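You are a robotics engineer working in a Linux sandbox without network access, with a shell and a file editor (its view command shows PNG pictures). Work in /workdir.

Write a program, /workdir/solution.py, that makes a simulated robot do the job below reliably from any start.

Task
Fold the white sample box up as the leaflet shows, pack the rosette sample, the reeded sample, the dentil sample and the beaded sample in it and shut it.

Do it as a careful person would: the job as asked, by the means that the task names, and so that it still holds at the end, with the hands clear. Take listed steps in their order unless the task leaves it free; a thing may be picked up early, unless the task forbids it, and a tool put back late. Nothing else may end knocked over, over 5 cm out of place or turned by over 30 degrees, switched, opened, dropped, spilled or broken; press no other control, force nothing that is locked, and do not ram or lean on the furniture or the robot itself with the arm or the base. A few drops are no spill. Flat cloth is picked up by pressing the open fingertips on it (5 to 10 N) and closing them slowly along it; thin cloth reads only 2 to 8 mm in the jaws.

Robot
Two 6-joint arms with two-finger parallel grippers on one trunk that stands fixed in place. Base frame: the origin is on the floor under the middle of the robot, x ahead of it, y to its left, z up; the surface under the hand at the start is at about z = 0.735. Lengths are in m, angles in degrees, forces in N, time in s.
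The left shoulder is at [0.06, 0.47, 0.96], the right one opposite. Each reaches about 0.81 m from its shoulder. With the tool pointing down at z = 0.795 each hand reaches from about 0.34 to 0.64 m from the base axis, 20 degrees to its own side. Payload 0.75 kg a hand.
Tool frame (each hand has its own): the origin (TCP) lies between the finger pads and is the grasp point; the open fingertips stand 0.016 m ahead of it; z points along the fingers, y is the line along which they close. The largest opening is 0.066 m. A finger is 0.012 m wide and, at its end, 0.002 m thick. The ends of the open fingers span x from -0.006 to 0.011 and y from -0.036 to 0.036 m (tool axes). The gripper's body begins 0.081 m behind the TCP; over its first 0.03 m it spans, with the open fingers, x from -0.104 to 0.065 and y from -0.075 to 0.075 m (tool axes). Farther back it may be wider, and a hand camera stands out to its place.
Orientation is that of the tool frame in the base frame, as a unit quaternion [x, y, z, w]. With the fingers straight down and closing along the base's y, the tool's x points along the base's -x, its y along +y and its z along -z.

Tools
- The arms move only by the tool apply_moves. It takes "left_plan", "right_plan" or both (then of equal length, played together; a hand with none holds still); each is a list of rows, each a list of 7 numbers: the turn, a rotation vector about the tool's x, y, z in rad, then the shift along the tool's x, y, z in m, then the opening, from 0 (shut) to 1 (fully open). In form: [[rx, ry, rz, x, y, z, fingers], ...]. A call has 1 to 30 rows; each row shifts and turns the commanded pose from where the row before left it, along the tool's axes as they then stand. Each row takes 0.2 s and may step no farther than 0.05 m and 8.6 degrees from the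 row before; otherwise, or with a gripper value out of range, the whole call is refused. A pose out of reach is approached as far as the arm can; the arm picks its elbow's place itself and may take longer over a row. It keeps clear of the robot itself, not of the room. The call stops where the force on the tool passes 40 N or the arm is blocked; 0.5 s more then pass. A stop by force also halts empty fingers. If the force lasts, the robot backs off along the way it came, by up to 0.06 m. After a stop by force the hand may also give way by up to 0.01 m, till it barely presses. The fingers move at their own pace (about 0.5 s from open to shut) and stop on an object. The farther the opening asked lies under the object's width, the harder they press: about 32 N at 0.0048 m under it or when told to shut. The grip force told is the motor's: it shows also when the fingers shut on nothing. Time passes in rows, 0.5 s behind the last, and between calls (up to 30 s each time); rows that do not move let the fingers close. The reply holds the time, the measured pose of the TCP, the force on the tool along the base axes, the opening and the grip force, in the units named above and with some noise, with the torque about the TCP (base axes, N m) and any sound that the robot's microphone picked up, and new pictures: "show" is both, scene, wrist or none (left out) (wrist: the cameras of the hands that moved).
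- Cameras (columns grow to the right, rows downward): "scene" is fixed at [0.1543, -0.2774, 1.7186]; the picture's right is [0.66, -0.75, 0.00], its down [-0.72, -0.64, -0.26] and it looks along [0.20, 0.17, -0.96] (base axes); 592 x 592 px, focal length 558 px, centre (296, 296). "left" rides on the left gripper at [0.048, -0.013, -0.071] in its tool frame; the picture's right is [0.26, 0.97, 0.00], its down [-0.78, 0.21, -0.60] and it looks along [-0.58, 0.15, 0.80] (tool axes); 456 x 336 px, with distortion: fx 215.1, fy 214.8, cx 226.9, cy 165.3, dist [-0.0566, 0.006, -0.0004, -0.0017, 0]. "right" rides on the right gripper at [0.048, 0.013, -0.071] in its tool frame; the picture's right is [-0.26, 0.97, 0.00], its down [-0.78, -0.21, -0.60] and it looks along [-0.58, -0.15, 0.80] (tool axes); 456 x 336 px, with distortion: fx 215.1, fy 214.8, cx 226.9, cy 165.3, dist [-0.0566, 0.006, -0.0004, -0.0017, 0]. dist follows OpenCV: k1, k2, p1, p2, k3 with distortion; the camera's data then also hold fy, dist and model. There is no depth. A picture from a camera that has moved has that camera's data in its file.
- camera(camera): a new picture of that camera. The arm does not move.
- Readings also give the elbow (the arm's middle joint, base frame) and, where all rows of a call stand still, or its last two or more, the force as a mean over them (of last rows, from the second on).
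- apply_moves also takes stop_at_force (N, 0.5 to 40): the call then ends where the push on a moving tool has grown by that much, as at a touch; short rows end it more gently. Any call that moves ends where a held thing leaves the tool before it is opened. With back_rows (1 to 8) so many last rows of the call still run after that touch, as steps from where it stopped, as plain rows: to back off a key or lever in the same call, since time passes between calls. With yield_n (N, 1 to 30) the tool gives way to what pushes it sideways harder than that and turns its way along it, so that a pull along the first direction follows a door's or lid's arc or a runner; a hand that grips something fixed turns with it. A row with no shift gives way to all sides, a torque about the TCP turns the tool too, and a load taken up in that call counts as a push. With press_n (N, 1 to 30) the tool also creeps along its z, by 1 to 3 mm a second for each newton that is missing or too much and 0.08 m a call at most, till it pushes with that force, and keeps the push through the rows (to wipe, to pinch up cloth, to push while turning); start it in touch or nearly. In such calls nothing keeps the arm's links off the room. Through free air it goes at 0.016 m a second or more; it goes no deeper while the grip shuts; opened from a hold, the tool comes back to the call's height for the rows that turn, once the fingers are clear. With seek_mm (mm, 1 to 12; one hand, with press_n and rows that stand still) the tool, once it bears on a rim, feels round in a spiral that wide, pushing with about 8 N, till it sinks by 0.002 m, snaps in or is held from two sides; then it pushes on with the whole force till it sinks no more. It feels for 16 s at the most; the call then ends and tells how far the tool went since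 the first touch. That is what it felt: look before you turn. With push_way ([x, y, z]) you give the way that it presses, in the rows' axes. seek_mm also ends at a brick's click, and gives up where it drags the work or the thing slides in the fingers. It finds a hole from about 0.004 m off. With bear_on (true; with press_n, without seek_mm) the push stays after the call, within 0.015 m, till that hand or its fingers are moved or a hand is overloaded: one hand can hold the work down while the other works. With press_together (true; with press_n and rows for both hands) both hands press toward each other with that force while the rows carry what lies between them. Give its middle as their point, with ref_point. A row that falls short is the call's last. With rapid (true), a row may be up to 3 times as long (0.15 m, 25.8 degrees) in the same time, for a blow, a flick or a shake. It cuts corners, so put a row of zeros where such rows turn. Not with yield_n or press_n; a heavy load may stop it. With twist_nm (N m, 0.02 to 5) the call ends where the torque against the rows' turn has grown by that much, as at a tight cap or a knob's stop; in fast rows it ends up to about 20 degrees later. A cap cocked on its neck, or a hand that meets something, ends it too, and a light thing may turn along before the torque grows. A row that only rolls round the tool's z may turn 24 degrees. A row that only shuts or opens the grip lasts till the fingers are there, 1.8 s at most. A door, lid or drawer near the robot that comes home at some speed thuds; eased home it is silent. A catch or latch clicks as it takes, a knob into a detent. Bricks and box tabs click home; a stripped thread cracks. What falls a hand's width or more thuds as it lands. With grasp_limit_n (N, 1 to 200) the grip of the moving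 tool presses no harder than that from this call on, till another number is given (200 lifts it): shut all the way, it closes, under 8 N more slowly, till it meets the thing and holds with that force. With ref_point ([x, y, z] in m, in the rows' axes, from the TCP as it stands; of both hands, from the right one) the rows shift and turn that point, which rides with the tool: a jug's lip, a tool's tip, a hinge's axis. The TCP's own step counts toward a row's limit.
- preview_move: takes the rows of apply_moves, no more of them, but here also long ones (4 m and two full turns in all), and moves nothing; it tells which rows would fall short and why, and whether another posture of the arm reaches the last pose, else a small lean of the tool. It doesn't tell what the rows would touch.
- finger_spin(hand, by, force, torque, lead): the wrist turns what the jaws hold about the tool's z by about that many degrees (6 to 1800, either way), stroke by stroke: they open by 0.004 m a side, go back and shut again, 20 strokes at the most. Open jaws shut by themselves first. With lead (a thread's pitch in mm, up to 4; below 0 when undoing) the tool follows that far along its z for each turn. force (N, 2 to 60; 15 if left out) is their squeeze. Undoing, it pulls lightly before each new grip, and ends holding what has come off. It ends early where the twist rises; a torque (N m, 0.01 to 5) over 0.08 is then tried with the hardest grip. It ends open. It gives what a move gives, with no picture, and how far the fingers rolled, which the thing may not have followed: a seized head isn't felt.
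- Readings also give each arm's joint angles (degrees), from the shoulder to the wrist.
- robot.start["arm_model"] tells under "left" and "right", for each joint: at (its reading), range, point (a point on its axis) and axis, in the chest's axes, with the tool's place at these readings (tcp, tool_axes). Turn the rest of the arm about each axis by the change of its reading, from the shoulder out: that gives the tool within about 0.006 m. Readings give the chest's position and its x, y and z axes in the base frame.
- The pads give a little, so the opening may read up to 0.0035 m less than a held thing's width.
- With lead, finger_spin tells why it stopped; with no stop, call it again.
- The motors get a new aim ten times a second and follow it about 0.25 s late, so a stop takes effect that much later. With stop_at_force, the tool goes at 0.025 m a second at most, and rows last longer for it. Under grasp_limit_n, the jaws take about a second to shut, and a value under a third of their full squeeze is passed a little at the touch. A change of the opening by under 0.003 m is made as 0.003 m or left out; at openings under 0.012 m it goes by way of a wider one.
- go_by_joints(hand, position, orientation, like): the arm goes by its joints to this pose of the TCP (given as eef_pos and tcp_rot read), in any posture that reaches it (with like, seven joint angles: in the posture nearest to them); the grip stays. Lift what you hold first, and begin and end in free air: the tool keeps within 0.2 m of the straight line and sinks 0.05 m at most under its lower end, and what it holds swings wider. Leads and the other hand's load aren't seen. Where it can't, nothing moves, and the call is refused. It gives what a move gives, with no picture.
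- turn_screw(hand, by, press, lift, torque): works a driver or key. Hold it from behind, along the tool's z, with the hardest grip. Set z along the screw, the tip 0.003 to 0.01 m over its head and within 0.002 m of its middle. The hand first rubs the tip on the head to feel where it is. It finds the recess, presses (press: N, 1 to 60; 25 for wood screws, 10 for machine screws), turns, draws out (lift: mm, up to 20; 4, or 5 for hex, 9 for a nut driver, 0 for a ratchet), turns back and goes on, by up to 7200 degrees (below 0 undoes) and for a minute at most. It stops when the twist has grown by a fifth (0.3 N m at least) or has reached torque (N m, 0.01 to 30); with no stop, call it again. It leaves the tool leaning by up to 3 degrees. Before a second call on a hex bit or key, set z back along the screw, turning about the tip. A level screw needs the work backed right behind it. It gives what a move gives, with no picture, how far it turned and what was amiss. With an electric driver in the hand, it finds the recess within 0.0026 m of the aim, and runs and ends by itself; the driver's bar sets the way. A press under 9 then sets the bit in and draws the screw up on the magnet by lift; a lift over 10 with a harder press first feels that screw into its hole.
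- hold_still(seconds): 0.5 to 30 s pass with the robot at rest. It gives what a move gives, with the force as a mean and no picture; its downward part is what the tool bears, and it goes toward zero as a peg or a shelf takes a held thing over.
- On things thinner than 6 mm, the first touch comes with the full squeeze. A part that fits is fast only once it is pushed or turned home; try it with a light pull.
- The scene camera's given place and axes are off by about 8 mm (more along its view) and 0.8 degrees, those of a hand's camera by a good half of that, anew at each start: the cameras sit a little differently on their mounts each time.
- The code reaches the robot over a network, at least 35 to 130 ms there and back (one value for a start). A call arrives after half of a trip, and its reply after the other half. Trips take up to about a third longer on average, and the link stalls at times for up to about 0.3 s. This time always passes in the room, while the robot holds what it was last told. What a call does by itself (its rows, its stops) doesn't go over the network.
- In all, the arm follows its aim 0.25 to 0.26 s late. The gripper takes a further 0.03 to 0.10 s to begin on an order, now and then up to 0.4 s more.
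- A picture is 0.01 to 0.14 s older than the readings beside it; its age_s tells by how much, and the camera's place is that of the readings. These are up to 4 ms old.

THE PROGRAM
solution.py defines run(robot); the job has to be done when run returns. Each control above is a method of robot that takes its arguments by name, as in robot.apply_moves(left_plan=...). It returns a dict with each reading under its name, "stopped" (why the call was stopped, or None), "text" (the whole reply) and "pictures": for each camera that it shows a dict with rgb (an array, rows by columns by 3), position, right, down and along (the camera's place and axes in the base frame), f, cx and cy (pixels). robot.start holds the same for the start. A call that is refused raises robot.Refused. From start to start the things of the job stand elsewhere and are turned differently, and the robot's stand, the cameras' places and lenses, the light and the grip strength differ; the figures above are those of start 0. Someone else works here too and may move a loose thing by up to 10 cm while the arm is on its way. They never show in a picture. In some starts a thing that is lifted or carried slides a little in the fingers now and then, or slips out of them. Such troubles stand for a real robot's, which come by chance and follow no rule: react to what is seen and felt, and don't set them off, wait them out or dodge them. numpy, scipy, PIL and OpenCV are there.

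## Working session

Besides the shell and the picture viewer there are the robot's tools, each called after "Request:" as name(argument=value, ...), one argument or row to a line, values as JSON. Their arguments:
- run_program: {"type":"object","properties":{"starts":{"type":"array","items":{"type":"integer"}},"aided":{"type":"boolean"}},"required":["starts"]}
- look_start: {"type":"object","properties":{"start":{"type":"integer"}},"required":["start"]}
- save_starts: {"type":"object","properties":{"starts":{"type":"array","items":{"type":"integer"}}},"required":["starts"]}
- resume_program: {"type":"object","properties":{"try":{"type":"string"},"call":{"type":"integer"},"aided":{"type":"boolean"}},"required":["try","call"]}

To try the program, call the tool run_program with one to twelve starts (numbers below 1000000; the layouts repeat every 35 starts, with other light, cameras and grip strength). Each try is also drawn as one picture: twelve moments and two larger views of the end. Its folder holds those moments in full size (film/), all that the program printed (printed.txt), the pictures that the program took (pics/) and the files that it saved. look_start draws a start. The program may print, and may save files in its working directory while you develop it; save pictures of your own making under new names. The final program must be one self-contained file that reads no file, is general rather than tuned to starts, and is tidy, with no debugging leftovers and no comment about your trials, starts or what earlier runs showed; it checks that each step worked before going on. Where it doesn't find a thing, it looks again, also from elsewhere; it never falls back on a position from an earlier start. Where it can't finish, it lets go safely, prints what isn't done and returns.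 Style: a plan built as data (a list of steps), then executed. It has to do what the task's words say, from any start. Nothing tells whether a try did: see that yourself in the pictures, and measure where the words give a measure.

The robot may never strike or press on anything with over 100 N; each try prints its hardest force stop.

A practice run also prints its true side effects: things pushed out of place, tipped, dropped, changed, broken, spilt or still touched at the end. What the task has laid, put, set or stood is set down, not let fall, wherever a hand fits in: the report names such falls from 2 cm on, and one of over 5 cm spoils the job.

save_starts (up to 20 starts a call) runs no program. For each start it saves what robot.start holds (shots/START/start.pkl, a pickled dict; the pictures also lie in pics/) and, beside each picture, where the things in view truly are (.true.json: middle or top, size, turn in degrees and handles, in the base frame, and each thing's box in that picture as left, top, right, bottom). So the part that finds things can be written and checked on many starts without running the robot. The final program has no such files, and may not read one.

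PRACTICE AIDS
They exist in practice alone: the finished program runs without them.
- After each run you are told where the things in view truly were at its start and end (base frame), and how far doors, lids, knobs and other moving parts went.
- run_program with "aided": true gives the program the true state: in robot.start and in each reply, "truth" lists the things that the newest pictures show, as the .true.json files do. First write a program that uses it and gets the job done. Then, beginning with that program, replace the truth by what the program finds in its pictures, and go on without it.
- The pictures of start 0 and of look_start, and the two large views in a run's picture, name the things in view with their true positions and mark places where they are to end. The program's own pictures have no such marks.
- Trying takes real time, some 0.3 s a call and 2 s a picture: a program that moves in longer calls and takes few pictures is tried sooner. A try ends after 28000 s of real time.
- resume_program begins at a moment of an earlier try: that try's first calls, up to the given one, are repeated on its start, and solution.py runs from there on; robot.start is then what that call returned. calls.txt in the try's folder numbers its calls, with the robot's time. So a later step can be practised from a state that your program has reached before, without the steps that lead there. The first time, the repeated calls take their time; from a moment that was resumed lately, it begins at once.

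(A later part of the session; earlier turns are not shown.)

```bash
cd /workdir; cat src/b_box.py; cat src/c_vision.py
```

```text
# -------------------------------------------------------------------------------- the things

TRAY, TRAY_FLOOR = np.array([0.21, 0.20, 0.012]), 0.004
BLOCK, DISC = np.array([0.056, 0.036, 0.018]), np.array([0.044, 0.044, 0.017])

# A tint is the log of green over red and of blue over red, against the table's. A slot is a place (u, v).
Sample = namedtuple("Sample", "size rounded tint slot")
SAMPLES = {
    "rosette": Sample(DISC, True, (0.23, 0.58), (-0.046, 0.036)),
    "reeded": Sample(BLOCK, False, (-0.05, 0.22), (0.047, 0.031)),
    "dentil": Sample(BLOCK, False, (0.05, -0.17), (-0.047, -0.022)),
    "beaded": Sample(BLOCK, False, (0.28, 0.72), (0.005, -0.023)),
}

SIDE, EAR, FRONT, BACK, LID, WING, FLAP = 0.0916, 0.068, -0.0715, 0.0717, 0.1184, 0.087, 0.252
FOLD, INNER = -0.1187, -0.1252      # the two hinges along the top of the front wall
SIDES = {1: "right", -1: "left"}

Panel = namedtuple("Panel", "parent outward hinge outline")


def cut_blank():
    """The panels of the flat blank: which way and how far out each hinge lies, and the outline."""
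    def whole(*half):
        return np.vstack([half, np.array(half)[::-1] * [-1, 1]])

    panels = {
        "base": Panel(None, None, None, whole((0.0917, -0.0725), (0.0917, 0.0727))),
        "front wall": Panel("base", (0, -1), -FRONT, whole((0.0917, -0.1197), (0.0917, -0.0705))),
        "wall top": Panel("front wall", (0, -1), -FOLD, whole((0.0888, -0.1264), (0.0888, -0.1175))),
        "inner wall": Panel("wall top", (0, -1), -INNER, whole(
            (0.0332, -0.1707), (0.0342, -0.1737), (0.067, -0.1737), (0.068, -0.1707), (0.0863, -0.1707),
            (0.0888, -0.124))),
        "back wall": Panel("base", (0, 1), BACK, whole((0.0917, 0.0707), (0.0917, 0.1192))),
        "lid": Panel("back wall", (0, 1), LID, whole((0.0879, 0.1172), (0.0879, 0.253))),
        "lid flap": Panel("lid", (0, 1), FLAP, whole((0.0825, 0.251), (0.0712, 0.2911))),
    }
    for sign, side in SIDES.items():
        def half(*corners):
            return (np.array(corners) * [sign, 1])[::sign]

        panels[f"{side} side"] = Panel("base", (sign, 0), SIDE, half(
            (0.0905, -0.069), (0.1388, -0.069), (0.1388, 0.069), (0.0905, 0.069)))
        panels[f"{side} front ear"] = Panel(f"{side} side", (0, -1), EAR, half(
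            (0.0949, -0.067), (0.0949, -0.1283), (0.1269, -0.1283), (0.137, -0.108), (0.137, -0.067)))
        panels[f"{side} back ear"] = Panel(f"{side} side", (0, 1), EAR, half(
            (0.0949, 0.067), (0.137, 0.067), (0.137, 0.103), (0.1269, 0.1231), (0.0949, 0.1231)))
        panels[f"{side} lid wing"] = Panel("lid", (sign, 0), WING, half(
            (0.086, 0.1247), (0.0955, 0.1272), (0.1031, 0.1322), (0.1105, 0.1406), (0.1172, 0.1507),
            (0.1263, 0.1679), (0.1263, 0.2307), (0.086, 0.2462)))
    return panels


def dotted(outline, gap=0.003):
    """Points along an outline, each with the way that the outline runs there."""
    points, ways = [], []
    for start, end in zip(outline, np.roll(outline, -1, axis=0)):
        length = np.linalg.norm(end - start)
        count = int(np.ceil(length / gap))
        points.append(start + np.outer((np.arange(count) + 0.5) / count, end - start))
        ways.append(np.tile((end - start) / length, (count, 1)))
    return np.vstack(points), np.vstack(ways)


PANELS = cut_blank()
DOTS = [dotted(panel.outline) for panel in PANELS.values()]
RIM, RIM_WAY = (np.vstack(part) for part in zip(*DOTS))
RIM_PANEL = np.concatenate([np.full(len(points), i) for i, (points, _) in enumerate(DOTS)])
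SHADED_BY_LID = np.array([name == "base" or name.endswith(("side", "ear", "wing")) for name in PANELS])[RIM_PANEL]


def share_of_top(curl):
    """The two creases along the front wall's top bend together; this much of it falls to the first."""
    return np.interp(curl, [18, 120, 180], [0, 45, 90])


@dataclass(frozen=True)
class Box:
    """Where the box stands and how far each hinge is folded; the inner wall's angle is to the front wall."""
    x: float = 0.0
    y: float = 0.0
    yaw: float = 0.0
    angles: dict = field(default_factory=dict)

    def __getitem__(self, hinge):
        return self.angles.get(hinge, 0.0)

    def folded(self, angles):
        return replace(self, angles={**self.angles, **angles})

    def placed(self, pose):
        return Box(*pose, self.angles)

    @property
    def pose(self):
        return np.array([self.x, self.y, self.yaw])

    @property
    def is_shut(self):
        return self["back wall"] > 80 and self["back wall"] + self["lid"] > 165

    def way(self, u, v, z=0.0):
        """A direction of the box's frame, in the base frame."""
        return yawed(self.yaw) @ [u, v, z]

    def at(self, u, v, z=0.0):
        return np.array([self.x, self.y, TABLE]) + self.way(u, v, z)

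    def surrounds(self, point):
        u, v, _ = yawed(-self.yaw) @ (point - self.at(0, 0))
        return abs(u) < SIDE and FRONT < v < BACK

    def frames(self):
        """For each panel the turn and shift that take its middle plane from the blank to its place."""
        frames = {"base": (yawed(self.yaw), self.at(0, 0, CARD / 2))}
        top = share_of_top(self["inner wall"])
        bent = self.folded({"wall top": top, "inner wall": self["inner wall"] - top})
        for name, panel in list(PANELS.items())[1:]:
            (turn, shift), outward = frames[panel.parent], np.append(panel.outward, 0)
            own = spin((outward[1], -outward[0], 0), np.radians(bent[name]))
            frames[name] = turn @ own, shift + turn @ (outward - own @ outward) * panel.hinge
        return frames

    def rim(self, eye):
        """Points round each panel as an eye sees it, the way that the rim runs there, and which panels
        show an outer face that no light from above reaches."""
        turns, shifts = (np.array(part) for part in zip(*self.frames().values()))
        facing = np.sign(((eye - shifts) * turns[:, :, 2]).sum(axis=1))
        normals = turns[:, :, 2] * facing[:, None]
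        points, ways = (np.einsum("nij,nj->ni", turns[RIM_PANEL, :, :2], flat) for flat in (RIM, RIM_WAY))
        points, ways = points + shifts[RIM_PANEL], ways * facing[RIM_PANEL, None]
        outward = np.cross(ways, normals[RIM_PANEL])
        lit_edge = (outward[:, 2] > 0.5) & ((outward * (eye - points)).sum(axis=1) > 0)
        points = points + normals[RIM_PANEL] * np.where(lit_edge, -CARD / 2, CARD / 2)[:, None]
        if self["back wall"] + self["lid"] > 160:
            points[SHADED_BY_LID] = self.at(0, 0, 0.045)
        return points, ways, (facing < 0) & (normals[:, 2] < 0.3)


# ------------------------------------------------------------------------------------ vision

def sample(image, pixels):
    """Values of an image at the nearest pixels; 0 outside it."""
    x, y = np.rint(pixels).astype(int).T
    inside = (x >= 0) & (y >= 0) & (x < image.shape[1]) & (y < image.shape[0])
    return (image[y * inside, x * inside].T * inside).T


@dataclass(frozen=True)
class Camera:
    place: np.ndarray
    axes: np.ndarray            # columns: right, down, along
    focal: np.ndarray
    centre: np.ndarray
    size: tuple                 # rows, columns
    dist: tuple = (0.0,) * 5

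    def nudged(self, change):
        """Shifted and turned a little, in the base frame's axes."""
        return replace(self, place=self.place + change[:3], axes=turned(change[3:6]) @ self.axes)

    def project(self, points):
        local = (points - self.place) @ self.axes
        x, y = np.clip(local[..., :2] / np.maximum(local[..., 2:], 0.001), -3, 3).T
        k1, k2, p1, p2, k3 = self.dist
        r = np.minimum(x * x + y * y, 4)
        swell = 1 + r * (k1 + r * (k2 + r * k3))
        return np.array([x * swell + 2 * p1 * x * y + p2 * (r + 2 * x * x),
                         y * swell + p1 * (r + 2 * y * y) + 2 * p2 * x * y]).T * self.focal + self.centre

    def cover(self, box):
        """Masks of what the box covers, and of what its unlit faces do."""
        points, _, unlit = box.rim(self.place)
        pixels, masks = np.rint(self.project(points) * 16).astype(np.int32), np.zeros((2, *self.size), np.uint8)
        for panel, dark in enumerate(unlit):
            for mask in masks[:1 + dark]:
                cv2.fillPoly(mask, [pixels[RIM_PANEL == panel]], 1, shift=4)
        return masks.view(bool)

    def silhouette(self, box):
        """Which rim points stand against the background, their pixels and their outward normals.
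        Unlit faces take the table's colour, so their outline is left out."""
        (points, ways, unlit), (covered, dark) = box.rim(self.place), self.cover(box)
        pixels = self.project(points)
        along = self.project(points + ways * 0.001) - pixels
        normals = along[:, ::-1] * [-1, 1] / (np.linalg.norm(along, axis=1, keepdims=True) + 1e-9)
        clear = sample(~covered, pixels + 2 * normals) & sample(~covered, pixels + 4 * normals)
        chosen = np.nonzero(clear & ~unlit[RIM_PANEL] & ~sample(dark, pixels - normals))[0]
        return chosen, pixels[chosen], normals[chosen]


class View:
    """A picture, with its pixels told apart as card or wood."""

    def __init__(self, picture, hand=None):
        rgb = cv2.GaussianBlur(np.asarray(picture["rgb"], np.float32), (0, 0), 0.8) + 2
        self.hand = hand
        self.told = Camera(np.array(picture["position"]),
                           Rotation.from_matrix(np.array([picture[k] for k in ("right", "down", "along")]).T).as_matrix(),
                           np.array([picture["f"], picture.get("fy", picture["f"])]),
                           np.array([picture["cx"], picture["cy"]]) - 0.5,
                           rgb.shape[:2], tuple(picture.get("dist", Camera.dist)))
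        self.joints = hand and hand.joints()
        self.colour = np.float32(rgb / self.wood_colour(rgb))
        red, _, blue = np.moveaxis(self.colour, 2, 0)
        paleness = np.log(blue / red)
        sheen = self.local_mean(paleness, (np.abs(paleness) < 0.32) & (red > 0.3))
        self.card = (paleness > np.maximum(0.25, sheen + 0.18)) & (blue > 0.6)
        self.wood = (np.abs(paleness - sheen) < 0.16) & (red > 0.3)
        self.edges, self.normals = self.find_edges(blue - red)
        self.trees = {}

    @staticmethod
    def wood_colour(rgb):
        """The table is the broad warm thing in every picture."""
        pixels = rgb[::3, ::3].reshape(-1, 3)
        pixels = pixels[pixels[:, 0] > 0.45 * np.percentile(pixels[:, 0], 90)]
        ratio = pixels[:, 2] / pixels[:, 0]
        return np.median(pixels[ratio < np.percentile(ratio, 15) * 1.2], axis=0)

    @staticmethod
    def local_mean(values, mask):
        total, count = (cv2.GaussianBlur(np.float32(part), (0, 0), 20) for part in (values * mask, mask))
        return total / (count + 0.03)

    def find_edges(self, pale):
        """Points where card meets wood, finer than a pixel, with their normals toward the wood."""
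        slope = np.dstack([cv2.Sobel(pale, cv2.CV_32F, *order) / 8 for order in ((1, 0), (0, 1))])
        steep = np.linalg.norm(slope, axis=2)
        y, x = np.nonzero(steep[3:-3, 3:-3] > 0.04) + np.array([[3], [3]])
        points, normals = np.column_stack([x, y]), -slope[y, x] / steep[y, x, None]
        before, here, after = (ndimage.map_coordinates(steep, (points + d * normals).T[::-1], order=1)
                               for d in (-1, 0, 1))
        points = points + normals * (0.5 * (before - after) / np.minimum(before - 2 * here + after, -1e-6))[:, None]
        keep = ((here >= before) & (here > after) & sample(self.card, points - 2 * normals)
                & (sample(self.wood, points + 2.5 * normals) | sample(self.wood, points + 4 * normals)))
        return points[keep], normals[keep]

    def nearest_edges(self, pixels, normals, weight):
        """For each pixel the nearest edge point that faces much the same way, and how far off it is."""
        if weight not in self.trees:
            self.trees[weight] = cKDTree(np.hstack([self.edges, self.normals * weight]))
        gaps, nearest = self.trees[weight].query(np.hstack([pixels, normals * weight]))
        return gaps, np.vstack([self.edges, [0, 0]])[nearest]

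    def calibrated(self, true_arm, mount):
        """The camera's true place, given the true arm and the camera's own error on its mount."""
        (read, read_axes), (true, true_axes) = (arm.forward(self.joints)[:2] for arm in (self.hand.arm, true_arm))
        turn = true_axes @ read_axes.T
        camera = replace(self.told, place=true + turn @ (self.told.place - read), axes=turn @ self.told.axes)
        return camera.nudged(np.append(true_axes @ mount[:3], true_axes @ mount[3:]))

    @property
    def camera(self):
        return self.calibrated(self.hand.true, self.hand.mount) if self.hand else self.told


def against_wood(view, inside):
    """A vote for an outline that has a mask within it and wood round it."""
    return lambda inner, outer: (sample(inside, inner) & sample(view.wood, outer)) - 0.7 * sample(view.wood, inner)


def search(view, vote, points, outward, middle, spans, strides):
    """The pose on a grid at which an outline gets the best votes, and its score."""
    xs, ys, yaws = (m + np.arange(-span, span + stride / 2, stride)
                    for m, span, stride in zip(middle, (spans[0], *spans), (strides[0], *strides)))
    grid, camera, scores = np.array([(x, y, 0) for x in xs for y in ys]), view.camera, []
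    for yaw in yaws:
        inner, outer = (camera.project((grid[:, None] + (points + d * outward) @ yawed(yaw).T).reshape(-1, 3))
                        for d in (-1, 1))
        scores.append(vote(inner, outer).reshape(len(grid), -1).mean(axis=1))
    scores = np.array(scores)
    turns, cells = np.nonzero(scores >= scores.max() - 0.02)
    poses, best = np.column_stack([grid[cells, :2], yaws[turns]]), scores[turns, cells].argmax()
    close = (np.abs(poses - poses[best]) < 4.5 * np.array([strides[0], *strides])).all(axis=1)
    return poses[close].mean(axis=0), scores.max()


def search_box(view, box, spans, strides):
    """Look for the box, folded as it is, round where it was."""
    above = Camera(5 * UP, np.diag([1.0, -1, -1]), np.full(2, 2000.0), np.full(2, 200.0), (400, 400))
    model = box.placed((0, 0, 0))
    chosen, _, normals = above.silhouette(model)
    pick = np.linspace(0, len(chosen) - 1, 90).astype(int)
    outward = np.column_stack([normals[pick] * [1, -1], np.zeros(len(pick))]) * max(0.006, strides[0])
    pose, score = search(view, against_wood(view, view.card), model.rim(above.place)[0][chosen[pick]], outward,
                         box.pose, spans, strides)
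    return box.placed(pose), score


def search_shape(view, vote, size, rounded, middle, span, stride):
    """Look for the top of a block or a disc, first coarsely, then finely."""
    if rounded:
        outward = np.array([heading(a) for a in range(0, 360, 10)])
        points = outward * size[0] / 2
    else:
        corners = np.array([(1, -1), (1, 1), (-1, 1), (-1, -1)]) * size[:2] / 2
        points, ways = (np.pad(part, ((0, 0), (0, 1))) for part in dotted(corners, size[0] / 12))
        points, outward = points - ways * (points * ways).sum(axis=1, keepdims=True) * 0.25, np.cross(ways, UP)
    points = points + UP * (TABLE + size[2])
    pose, _ = search(view, vote, points, outward * stride, (*middle[:2], 0),
                     (span, 0 if rounded else 90), (stride, 10))
    return max((search(view, vote, points, outward * stride * 0.45, pose + [0, 0, turn],
                       (1.4 * stride, 0 if rounded else 12), (stride / 5, 1.5)) for turn in (0, 90)),
               key=lambda found: found[1])


def find_tray(view, middle, span):
    dark = (view.colour[..., 0] < 0.9) & ~view.wood
    return search_shape(view, against_wood(view, dark), TRAY, False, middle, span, 0.012)


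def find_sample(view, name, middle, span):
    """A sample has its own tint, and is brighter than what lies round it or else tinted otherwise."""
    kind = SAMPLES[name]
    red, green, blue = np.moveaxis(np.log(cv2.medianBlur(view.colour, 5)), 2, 0)
    off_tint = np.hypot((green - red - kind.tint[0]) / 0.09, (blue - red - kind.tint[1]) / 0.2)
    brightness = np.maximum(red, green)
    likeness, likely = brightness - 0.4 * np.minimum(off_tint, 3), (off_tint < 1.5) & (brightness > -0.8)

    def vote(inner, outer):
        return sample(likely, inner) * np.tanh((sample(likeness, inner) - sample(likeness, outer)) / 0.35)

    return search_shape(view, vote, kind.size + UP * TRAY_FLOOR, kind.rounded, middle, span, 0.006)


Fit = namedtuple("Fit", "box camera information matched agreement")


def fit_box(views, box, hinges=(), camera_slack=(0.0004, 0.002), box_slack=(0.02, 5.0), reach=8.0):
    """Pull the box's silhouette onto the pictures' edges: its pose, some hinges and the camera give way."""
    slack = np.repeat([*camera_slack, *box_slack, 5.0], [3, 3, 2, 1, len(hinges)])
    told, state = [view.camera for view in views], np.zeros(len(slack))

    def unpack(state):
        change = state * slack
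        angles = {name: box[name] + angle for name, angle in zip(hinges, change[9:])}
        return [camera.nudged(change) for camera in told], box.placed(box.pose + change[6:9]).folded(angles)

    def misses(state):
        cameras, moved = unpack(state)
        return np.concatenate([((camera.project(moved.rim(camera.place)[0][chosen]) - targets) * normals).sum(axis=1)
                               for camera, (chosen, normals, targets) in zip(cameras, pairs)])

    for within in np.geomspace(reach, 1.0, 9):
        cameras, moved = unpack(state)
        pairs = []
        for view, camera in zip(views, cameras):
            chosen, pixels, normals = camera.silhouette(moved)
            gaps, targets = view.nearest_edges(pixels, normals, 2 * within + 3)
            near = gaps < 2 * within + 1
            pairs.append((chosen[near], normals[near], targets[near]))
        miss = misses(state)
        if len(miss) < 20:
            return Fit(box, told[0], None, 0, 0.0)
        jacobian = np.column_stack([(misses(state + step) - miss) / 0.001 for step in np.eye(len(state)) * 0.001])
        weighted = jacobian.T / (2 * (miss ** 2 + (within / 2) ** 2)) / 4
        information = weighted @ jacobian
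        state = state - np.linalg.solve(information + np.eye(len(state)), weighted @ miss + state)
    cameras, moved = unpack(state)
    matched, wrong = int((np.abs(miss) < 1).sum()), 1
    for view, camera in zip(views, cameras):
        _, pixels, normals = camera.silhouette(moved)
        inside, outside = pixels - 3 * normals, pixels + 3 * normals
        wrong += (sample(view.wood, inside) & sample(camera.cover(moved)[0], pixels - 5 * normals)
                  | sample(view.card, inside) & sample(view.card, outside)).sum()
    return Fit(moved, cameras[0], information / np.outer(slack, slack), matched, matched / (matched + wrong))


def scan_hinges(views, box, ranges, stride):
    """The box with those angles of some hinges whose silhouette the pictures bear out best."""
    cameras = [view.camera for view in views]

    def support(candidate):
        total = 0
        for view, camera in zip(views, cameras):
            gaps = view.nearest_edges(*camera.silhouette(candidate)[1:], 5)[0]
            covered, dark = camera.cover(candidate)
            total += np.maximum(0, 1 - gaps / 5).sum() + 0.2 * (
                np.count_nonzero(covered & ~dark & view.card) + 0.7 * np.count_nonzero(dark & view.card)
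                - np.count_nonzero(covered & ~dark & view.wood))
        return total

    grid = product(*(np.arange(low, high + 1, stride) for low, high in ranges.values()))
    best = max((box.folded(dict(zip(ranges, angles))) for angles in grid), key=support)
    return best if support(best) > support(box) + 4 else box
```

```bash
cd /workdir; cat src/d_calib.py src/e_job.py
```

```text
class Calibration:
    """Finds the errors of the arms and the cameras' seats from pictures of the flat blank."""

    # How large a hand's unknowns may be: joint zeros, shift and tilt of the foot, the same of the camera.
    SPREAD = np.repeat([0.03, 0.03, 0.003, 0.007, 0.004, 0.007], 3)

    def __init__(self, hands):
        self.hands, self.errors, self.shots, self.poses = hands, np.zeros(36), [], []

    def begin(self, box):
        """Start a series of pictures during which the blank lies still."""
        self.poses.append(box.pose)

    def add(self, view):
        box = Box(*self.poses[-1])
        box = search_box(view, box, (0.066, 9), (0.006, 3))[0]
        fit = fit_box([view], box, camera_slack=(0.01, 0.05), box_slack=(1e-5, 1e-3), reach=10)
        if fit.matched < 100 or fit.agreement < 0.8:
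            return False
        spread = np.linalg.inv(4 * fit.information[:6, :6] + np.eye(6)) + np.diag([0.0003] * 3 + [0.0006] * 3) ** 2
        self.shots.append((view, fit, np.linalg.cholesky(np.linalg.inv(spread)).T, len(self.poses) - 1))
        return True

    def unpack(self, state):
        """The true arm and the camera's error for each hand, and the blank's pose in each series."""
        errors = state[:36].reshape(2, 18) * self.SPREAD
        return ({hand: (hand.arm.corrected(error), error[12:]) for hand, error in zip(self.hands, errors)},
                state[36:].reshape(-1, 3))

    def misses(self, state):
        (arms, poses), rows = self.unpack(state), [state[:36]]
        for view, fit, weight, series in self.shots:
            camera, box = view.calibrated(*arms[view.hand]), Box(*poses[series])
            turn = yawed(box.yaw - fit.box.yaw)
            seen = box.at(0, 0) + turn @ (fit.camera.place - fit.box.at(0, 0))
            rows.append(weight @ np.append(seen - camera.place, rotvec(turn @ fit.camera.axes @ camera.axes.T)))
        return np.concatenate(rows)

    def solve(self):
        """Set the hands' errors; returns the blank and how badly each picture fits."""
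        state = np.concatenate([self.errors, *self.poses])
        jacobian = approx_fprime(state, self.misses, 1e-5)
        for _ in range(4):
            state = state - np.linalg.lstsq(jacobian, self.misses(state), rcond=None)[0]
        arms, poses = self.unpack(state)
        for hand in self.hands:
            hand.true, hand.mount = arms[hand]
        self.errors, self.poses = state[:36], list(poses)
        return Box(*poses[-1]), (self.misses(state)[36:].reshape(-1, 6) ** 2).sum(axis=1)


# ------------------------------------------------------------------------------ looking, moving

# Where the box stands for each part of the work: x, y, yaw.
FOR_LEFT_SIDE = (0.318, 0.04, -90.0)
FOR_SIDES = (0.318, -0.03, -90.0)
FOR_FRONT = (0.355, -0.01, 0.0)
FOR_LID = (0.35, -0.06, 0.0)
ASIDE = (0.42, -0.43)               # where the tray waits meanwhile

CAMERA, GAZE = np.array([0.048, 0.0, -0.071]), np.array([-0.37, 0.0, 0.929])     # in the tool's axes
HAND_CORNERS = np.array([(x, y * side, z) for side in (1, -1) for x, y, z in (
    (0, 0.036, 0.016), (0, 0.075, -0.081), (-0.104, 0.025, -0.085), (-0.104, 0.025, -0.135), (0.065, 0.03, -0.06))])
Hold = namedtuple("Hold", "u v force lean bracket", defaults=(22, 0))


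def stance(point, axes, distance):
    """The way from which a hand's camera sees a point clear of the fingers."""
    return Way(point + axes @ (FINGERTIP - CAMERA - GAZE * distance), axes, WIDEST)


def in_free_air(way):
    """Whether the whole hand stays above the robot's own platform and short of the leaflet."""
    x, _, z = (way.tcp + HAND_CORNERS @ way.axes.T).T
    return z.min() > TABLE + 0.115 and x.min() > 0.17 and x.max() < 0.61


class Bench:
    """What the robot knows of the things on the table, and how it looks at them and shifts them."""

    def __init__(self, robot):
        self.rig = Rig(robot)
        self.left, self.right = self.rig.left, self.rig.right
        self.calibration = Calibration([self.left, self.right])
        self.box, self.hold = Box(), None
        self.loose = {}             # the hinges being worked on, and between which angles each may stand
        self.locked = set()         # the hinges that can no longer move
        self.tray = self.tray_home = None
        self.lost = {}              # where each sample has left the jaws

    @property
    def headroom(self):
        """Height over the table at which the fingers pass over the box."""
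        return 0.21 if self.box["back wall"] > 10 and self.box["lid"] < 75 else 0.11

    def park(self):
        for hand in sorted((self.left, self.right), key=lambda hand: hand.pressing):
            hand.park(self.headroom)

    def scene(self):
        return View(self.rig.robot.camera(camera="scene")["pictures"]["scene"])

    def picture(self, hand, way=None):
        if way:
            hand.travel(way, self.headroom)
        self.rig.wait(0.5)
        return View(self.rig.robot.camera(camera=hand.side)["pictures"][hand.side], hand)

    def view_of(self, hand, point, distance=0.33, lean=24):
        """A picture of a point, taken from the hand's own side."""
        ways = [stance(point, tool(90, lean + more, toward * hand.sign), distance)
                for more in (0, 8, 17, 28) for toward in (50, 90)]
        return self.picture(hand, max(ways, key=lambda way: min(3, hand.margin([way]))))

    def calibrate(self, count):
        """Take pictures of the flat blank from postures of all sorts, and fit the arms to them."""
        calibration, kept = self.calibration, len(self.calibration.shots)
        calibration.begin(self.box)
        for hand in (self.left, self.right):
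            self.park()
            for way in self.postures(hand, count):
                if calibration.add(self.picture(hand, way)):
                    box, misfits = calibration.solve()
            if sum(shot[0].hand is hand for shot in calibration.shots[kept:]) < count // 2:
                misfits = np.full(kept + 1, np.inf)
                break
        self.park()
        if np.percentile(misfits[kept:], 80) > 40:
            del calibration.shots[kept:], calibration.poses[-1]
            raise Trouble("the pictures of the blank don't agree")
        self.box = box

    def postures(self, hand, count):
        """Ways to look at the blank that differ as much as they can, in a short round."""
        ways = [stance(self.box.at(0, v), tool(jaw, lean, toward * hand.sign), distance)
                for jaw in range(0, 360, 45) for v, distance in ((-0.03, 0.25), (0.14, 0.25), (0.06, 0.42))
                for lean, toward in ((0, 0), (35, 90), (52, 70), (45, 120), (30, 0), (30, 180), (25, -70))]
        ways = [way for way in ways if in_free_air(way) and way.point[1] * -hand.sign < 0.2 and hand.margin([way]) > 6]
        if len(ways) < 3:
            raise Trouble("the blank is out of the hand's sight")
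        joints = np.array([hand.posture(way) for way in ways]) * [3, 3, 2, 1.5, 1.5, 0.8]
        gaps = np.linalg.norm(joints[:, None] - joints, axis=2)
        chosen = [gaps.sum(axis=1).argmin()]
        while len(chosen) < min(count, len(ways)):
            chosen.append(gaps[chosen].min(axis=0).argmax())
        tour = [chosen.pop(0)]
        while chosen:
            tour.append(chosen.pop(gaps[tour[-1], chosen].argmin()))
        return [ways[i] for i in tour]

    def find_box(self):
        """Search the whole table for the box, from the fixed camera or else from the hands'."""
        self.park()
        anywhere = self.box.placed((0.40, 0.08, 0))
        for hand in (None, self.left, self.right):
            view = self.view_of(hand, anywhere.at(0, 0.1 * hand.sign), 0.45) if hand else self.scene()
            self.park()
            box, score = search_box(view, anywhere, (0.3, 180), (0.015, 6))
            if score > 0.3:
                self.box = box
                return
        raise Trouble("the box is not to be seen")

    def read_box(self, views):
        """Fit the box to pictures. Given two of them, all angles of the loose hinges are tried."""
        loose = list(self.loose.items()) if len(views) > 1 else []

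        def fitted(box):
            box = fit_box(views, box).box
            if len(loose) > 1:
                box = scan_hinges(views, box, dict(loose[:2]), 8)
            for hinge in loose:
                box = scan_hinges(views, box, dict([hinge]), 3)
            return fit_box(views, box, sorted({*box.angles, *dict(loose)} - self.locked), reach=6)

        fit = fitted(self.box)
        if fit.matched < 100 or fit.agreement < 0.8:
            moved = search_box(views[0], self.box, (0.14, 40), (0.01, 5))[0]
            fit = max(fit, fitted(moved), key=lambda fit: fit.matched * fit.agreement)
        return fit

    def look(self, hand, v=0.05, z=0.0, twice=False):
        """Bring the box's pose and angles up to date from above it; look from elsewhere if need be."""
        for shift, distance in ((0, 0.33), (0.06, 0.42), (-0.05, 0.36)):
            before, views = self.box, []
            for aside, lean in ((-0.04, 16), (0.02, 40)):
                point = before.at(0, v + shift, z) + [0, aside * hand.sign, 0]
                views.append(self.view_of(hand, point, distance, lean))
                if len(views) > twice:
                    fit = self.read_box(views)
                    if fit.agreement > 0.85:
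                        break
            if fit.matched >= 60 and fit.agreement >= 0.65:
                self.box = fit.box
                if np.linalg.norm(fit.box.at(0, v) - before.at(0, v)) < 0.05:
                    return self.box
        self.find_box()
        raise Trouble("the box is not where it was")

    def stage(self, station, worker, hold=None):
        """Have the box at a station, with the other hand holding it down or out of the way."""
        helper = self.rig.other(worker)
        if hold and hold == self.hold and helper.pressing:
            return
        if hold:
            self.park()
        else:
            helper.park(self.headroom)
        for _ in range(9):
            off = self.look(helper if hold else worker).pose - station
            if np.abs(off[:2]).max() < (0.035 if self.box["lid"] > 30 else 0.014) and abs(wrap(off[2])) < 7:
                break
            self.park()
            (self.carry if max(self.box["left side"], self.box["right side"]) > 75 else self.slide)(station)
            self.park()
        else:
            raise Trouble("the box can't be brought to its place")
        if hold:
            toward = 90 * helper.sign
            helper.press(self.box.at(hold.u, hold.v, CARD), tool(90 + hold.bracket, hold.lean, toward), hold.force)
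            self.hold = hold

    @staticmethod
    def drag(hand, start, end, axes):
        hand.press(start, axes, 6)
        hand.move(Way(end, axes, force=-UP * 6), stride=0.012)
        hand.lift()

    def slide(self, station):
        """Slide the flat blank under one fingertip, or turn it under two."""
        middle, goal = (box.at(0, 0.058, CARD) for box in (self.box, Box(*station)))
        turn = wrap(station[2] - self.box.yaw)
        if abs(turn) < 6 or np.linalg.norm(goal - middle) > 0.05:
            hand = self.left if middle[1] > -0.03 else self.right
            self.drag(hand, middle, goal, tool(90, 20, 110 * hand.sign))
            turn = 0
        else:
            sweep = np.clip(turn * 1.2, -80, 80)
            times = steps(0, 1, max(abs(sweep) / 5, np.linalg.norm(goal - middle) / 0.008))
            paths = [[Way(middle + (goal - middle) * t + hand.sign * 0.085 * heading(90 + sweep * (t - 0.5)),
                          tool(90, 20, 110 * hand.sign), force=-UP * 6, rows=1) for t in (0, *times)]
                     for hand in (self.left, self.right)]
            for hand, path in zip((self.left, self.right), paths):
                hand.press(path[0].point, path[0].axes, 6)
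            self.rig.together(*paths)
            self.left.lift()
            self.right.lift()
            turn = sweep / 1.2
        yaw = self.box.yaw + turn
        self.box = self.box.placed((*(goal - 0.058 * heading(yaw + 90))[:2], yaw))

    def carry(self, station):
        """Take the box by a standing side and slide it over the table."""
        change = np.append(station[:2] - self.box.pose[:2], wrap(station[2] - self.box.yaw))
        times = steps(0, 1, max(3, abs(change[2]) / 5, np.linalg.norm(change[:2]) / 0.007))
        boxes = [self.box.placed(self.box.pose + change * [min(1, t / 0.6), min(1, t / 0.6), t]) for t in (0, *times)]
        options = [(hand, [Way(box.at(sign * 0.0925, v, 0.028), tool(box.yaw + jaw), rows=1) for box in boxes])
                   for hand in (self.right, self.left) for sign, side in SIDES.items()
                   for v in (0, -0.03, 0.03) for jaw in (0, 180) if self.box[f"{side} side"] > 75]
        hand, path = max(options, key=lambda option: self.ease(*option))
        self.grip(hand, path[0], 0.03, 0.035, 10)
        hand.move(*path[1:])
        hand.settle(0.0015)
        self.box = boxes[-1]
        self.let_go(hand, path[-1], 0.016, 0.04)

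    @staticmethod
    def ease(hand, path):
        """How well a low path keeps off the joints' limits and the robot's own platform."""
        return min(15, hand.margin(path[::3] + path[-1:]), 600 * (min(way.point[0] for way in path) - 0.248))

    def grip(self, hand, way, opening, back, force, width=CARD):
        """Come along the fingers to a way and shut them on what is there."""
        ready = replace(way, opening=opening, rows=0)
        hand.travel(ready.backed(back), self.headroom, grasp_limit_n=force)
        hand.move(ready, stride=0.011, free=True)
        hand.settle(0.0015)
        hand.move(replace(way, rows=1))
        if hand.reading("finger_force") < 3:
            self.rig.wait(1)
        self.check_grip(hand, width)

    @staticmethod
    def check_grip(hand, width=CARD):
        if not max(0.0008, width - 0.005) < hand.opening < width + 0.004:
            raise Slipped(f"the jaws read {hand.opening * 1000:.0f} mm in place of {width * 1000:.0f}")

    @staticmethod
    def let_go(hand, way, opening, back):
        hand.extra = np.zeros(6)
        hand.move(replace(way, opening=opening, squeeze=False, rows=2), pardons=2)
        hand.move(way.backed(back, opening=opening, squeeze=False, rows=3))

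    def look_for_tray(self):
        if self.tray is None:
            self.tray = find_tray(self.scene(), (0.42, -0.2), 0.22)[0]
        for distance, span in ((0.33, 0.15), (0.45, 0.28), (0.33, 0.15)):
            pose, score = find_tray(self.view_of(self.right, np.append(self.tray[:2], TABLE), distance), self.tray, span)
            if score > 0.5:
                near, self.tray = np.linalg.norm(pose[:2] - self.tray[:2]) < 0.06, pose
                if near:
                    return pose
        self.tray = None
        raise Trouble("the tray is not to be seen")

    def move_tray(self, goal):
        """Draw the tray along with a fingertip set in its middle."""
        for _ in range(3):
            pose = self.look_for_tray()
            if np.linalg.norm(pose[:2] - goal[:2]) < 0.015:
                return
            self.tray = np.append(goal[:2], pose[2])
            self.drag(self.right, *(np.append(end[:2], TABLE + TRAY_FLOOR) for end in (pose, goal)), tool(120))
        raise Trouble("the tray doesn't follow the finger")
```

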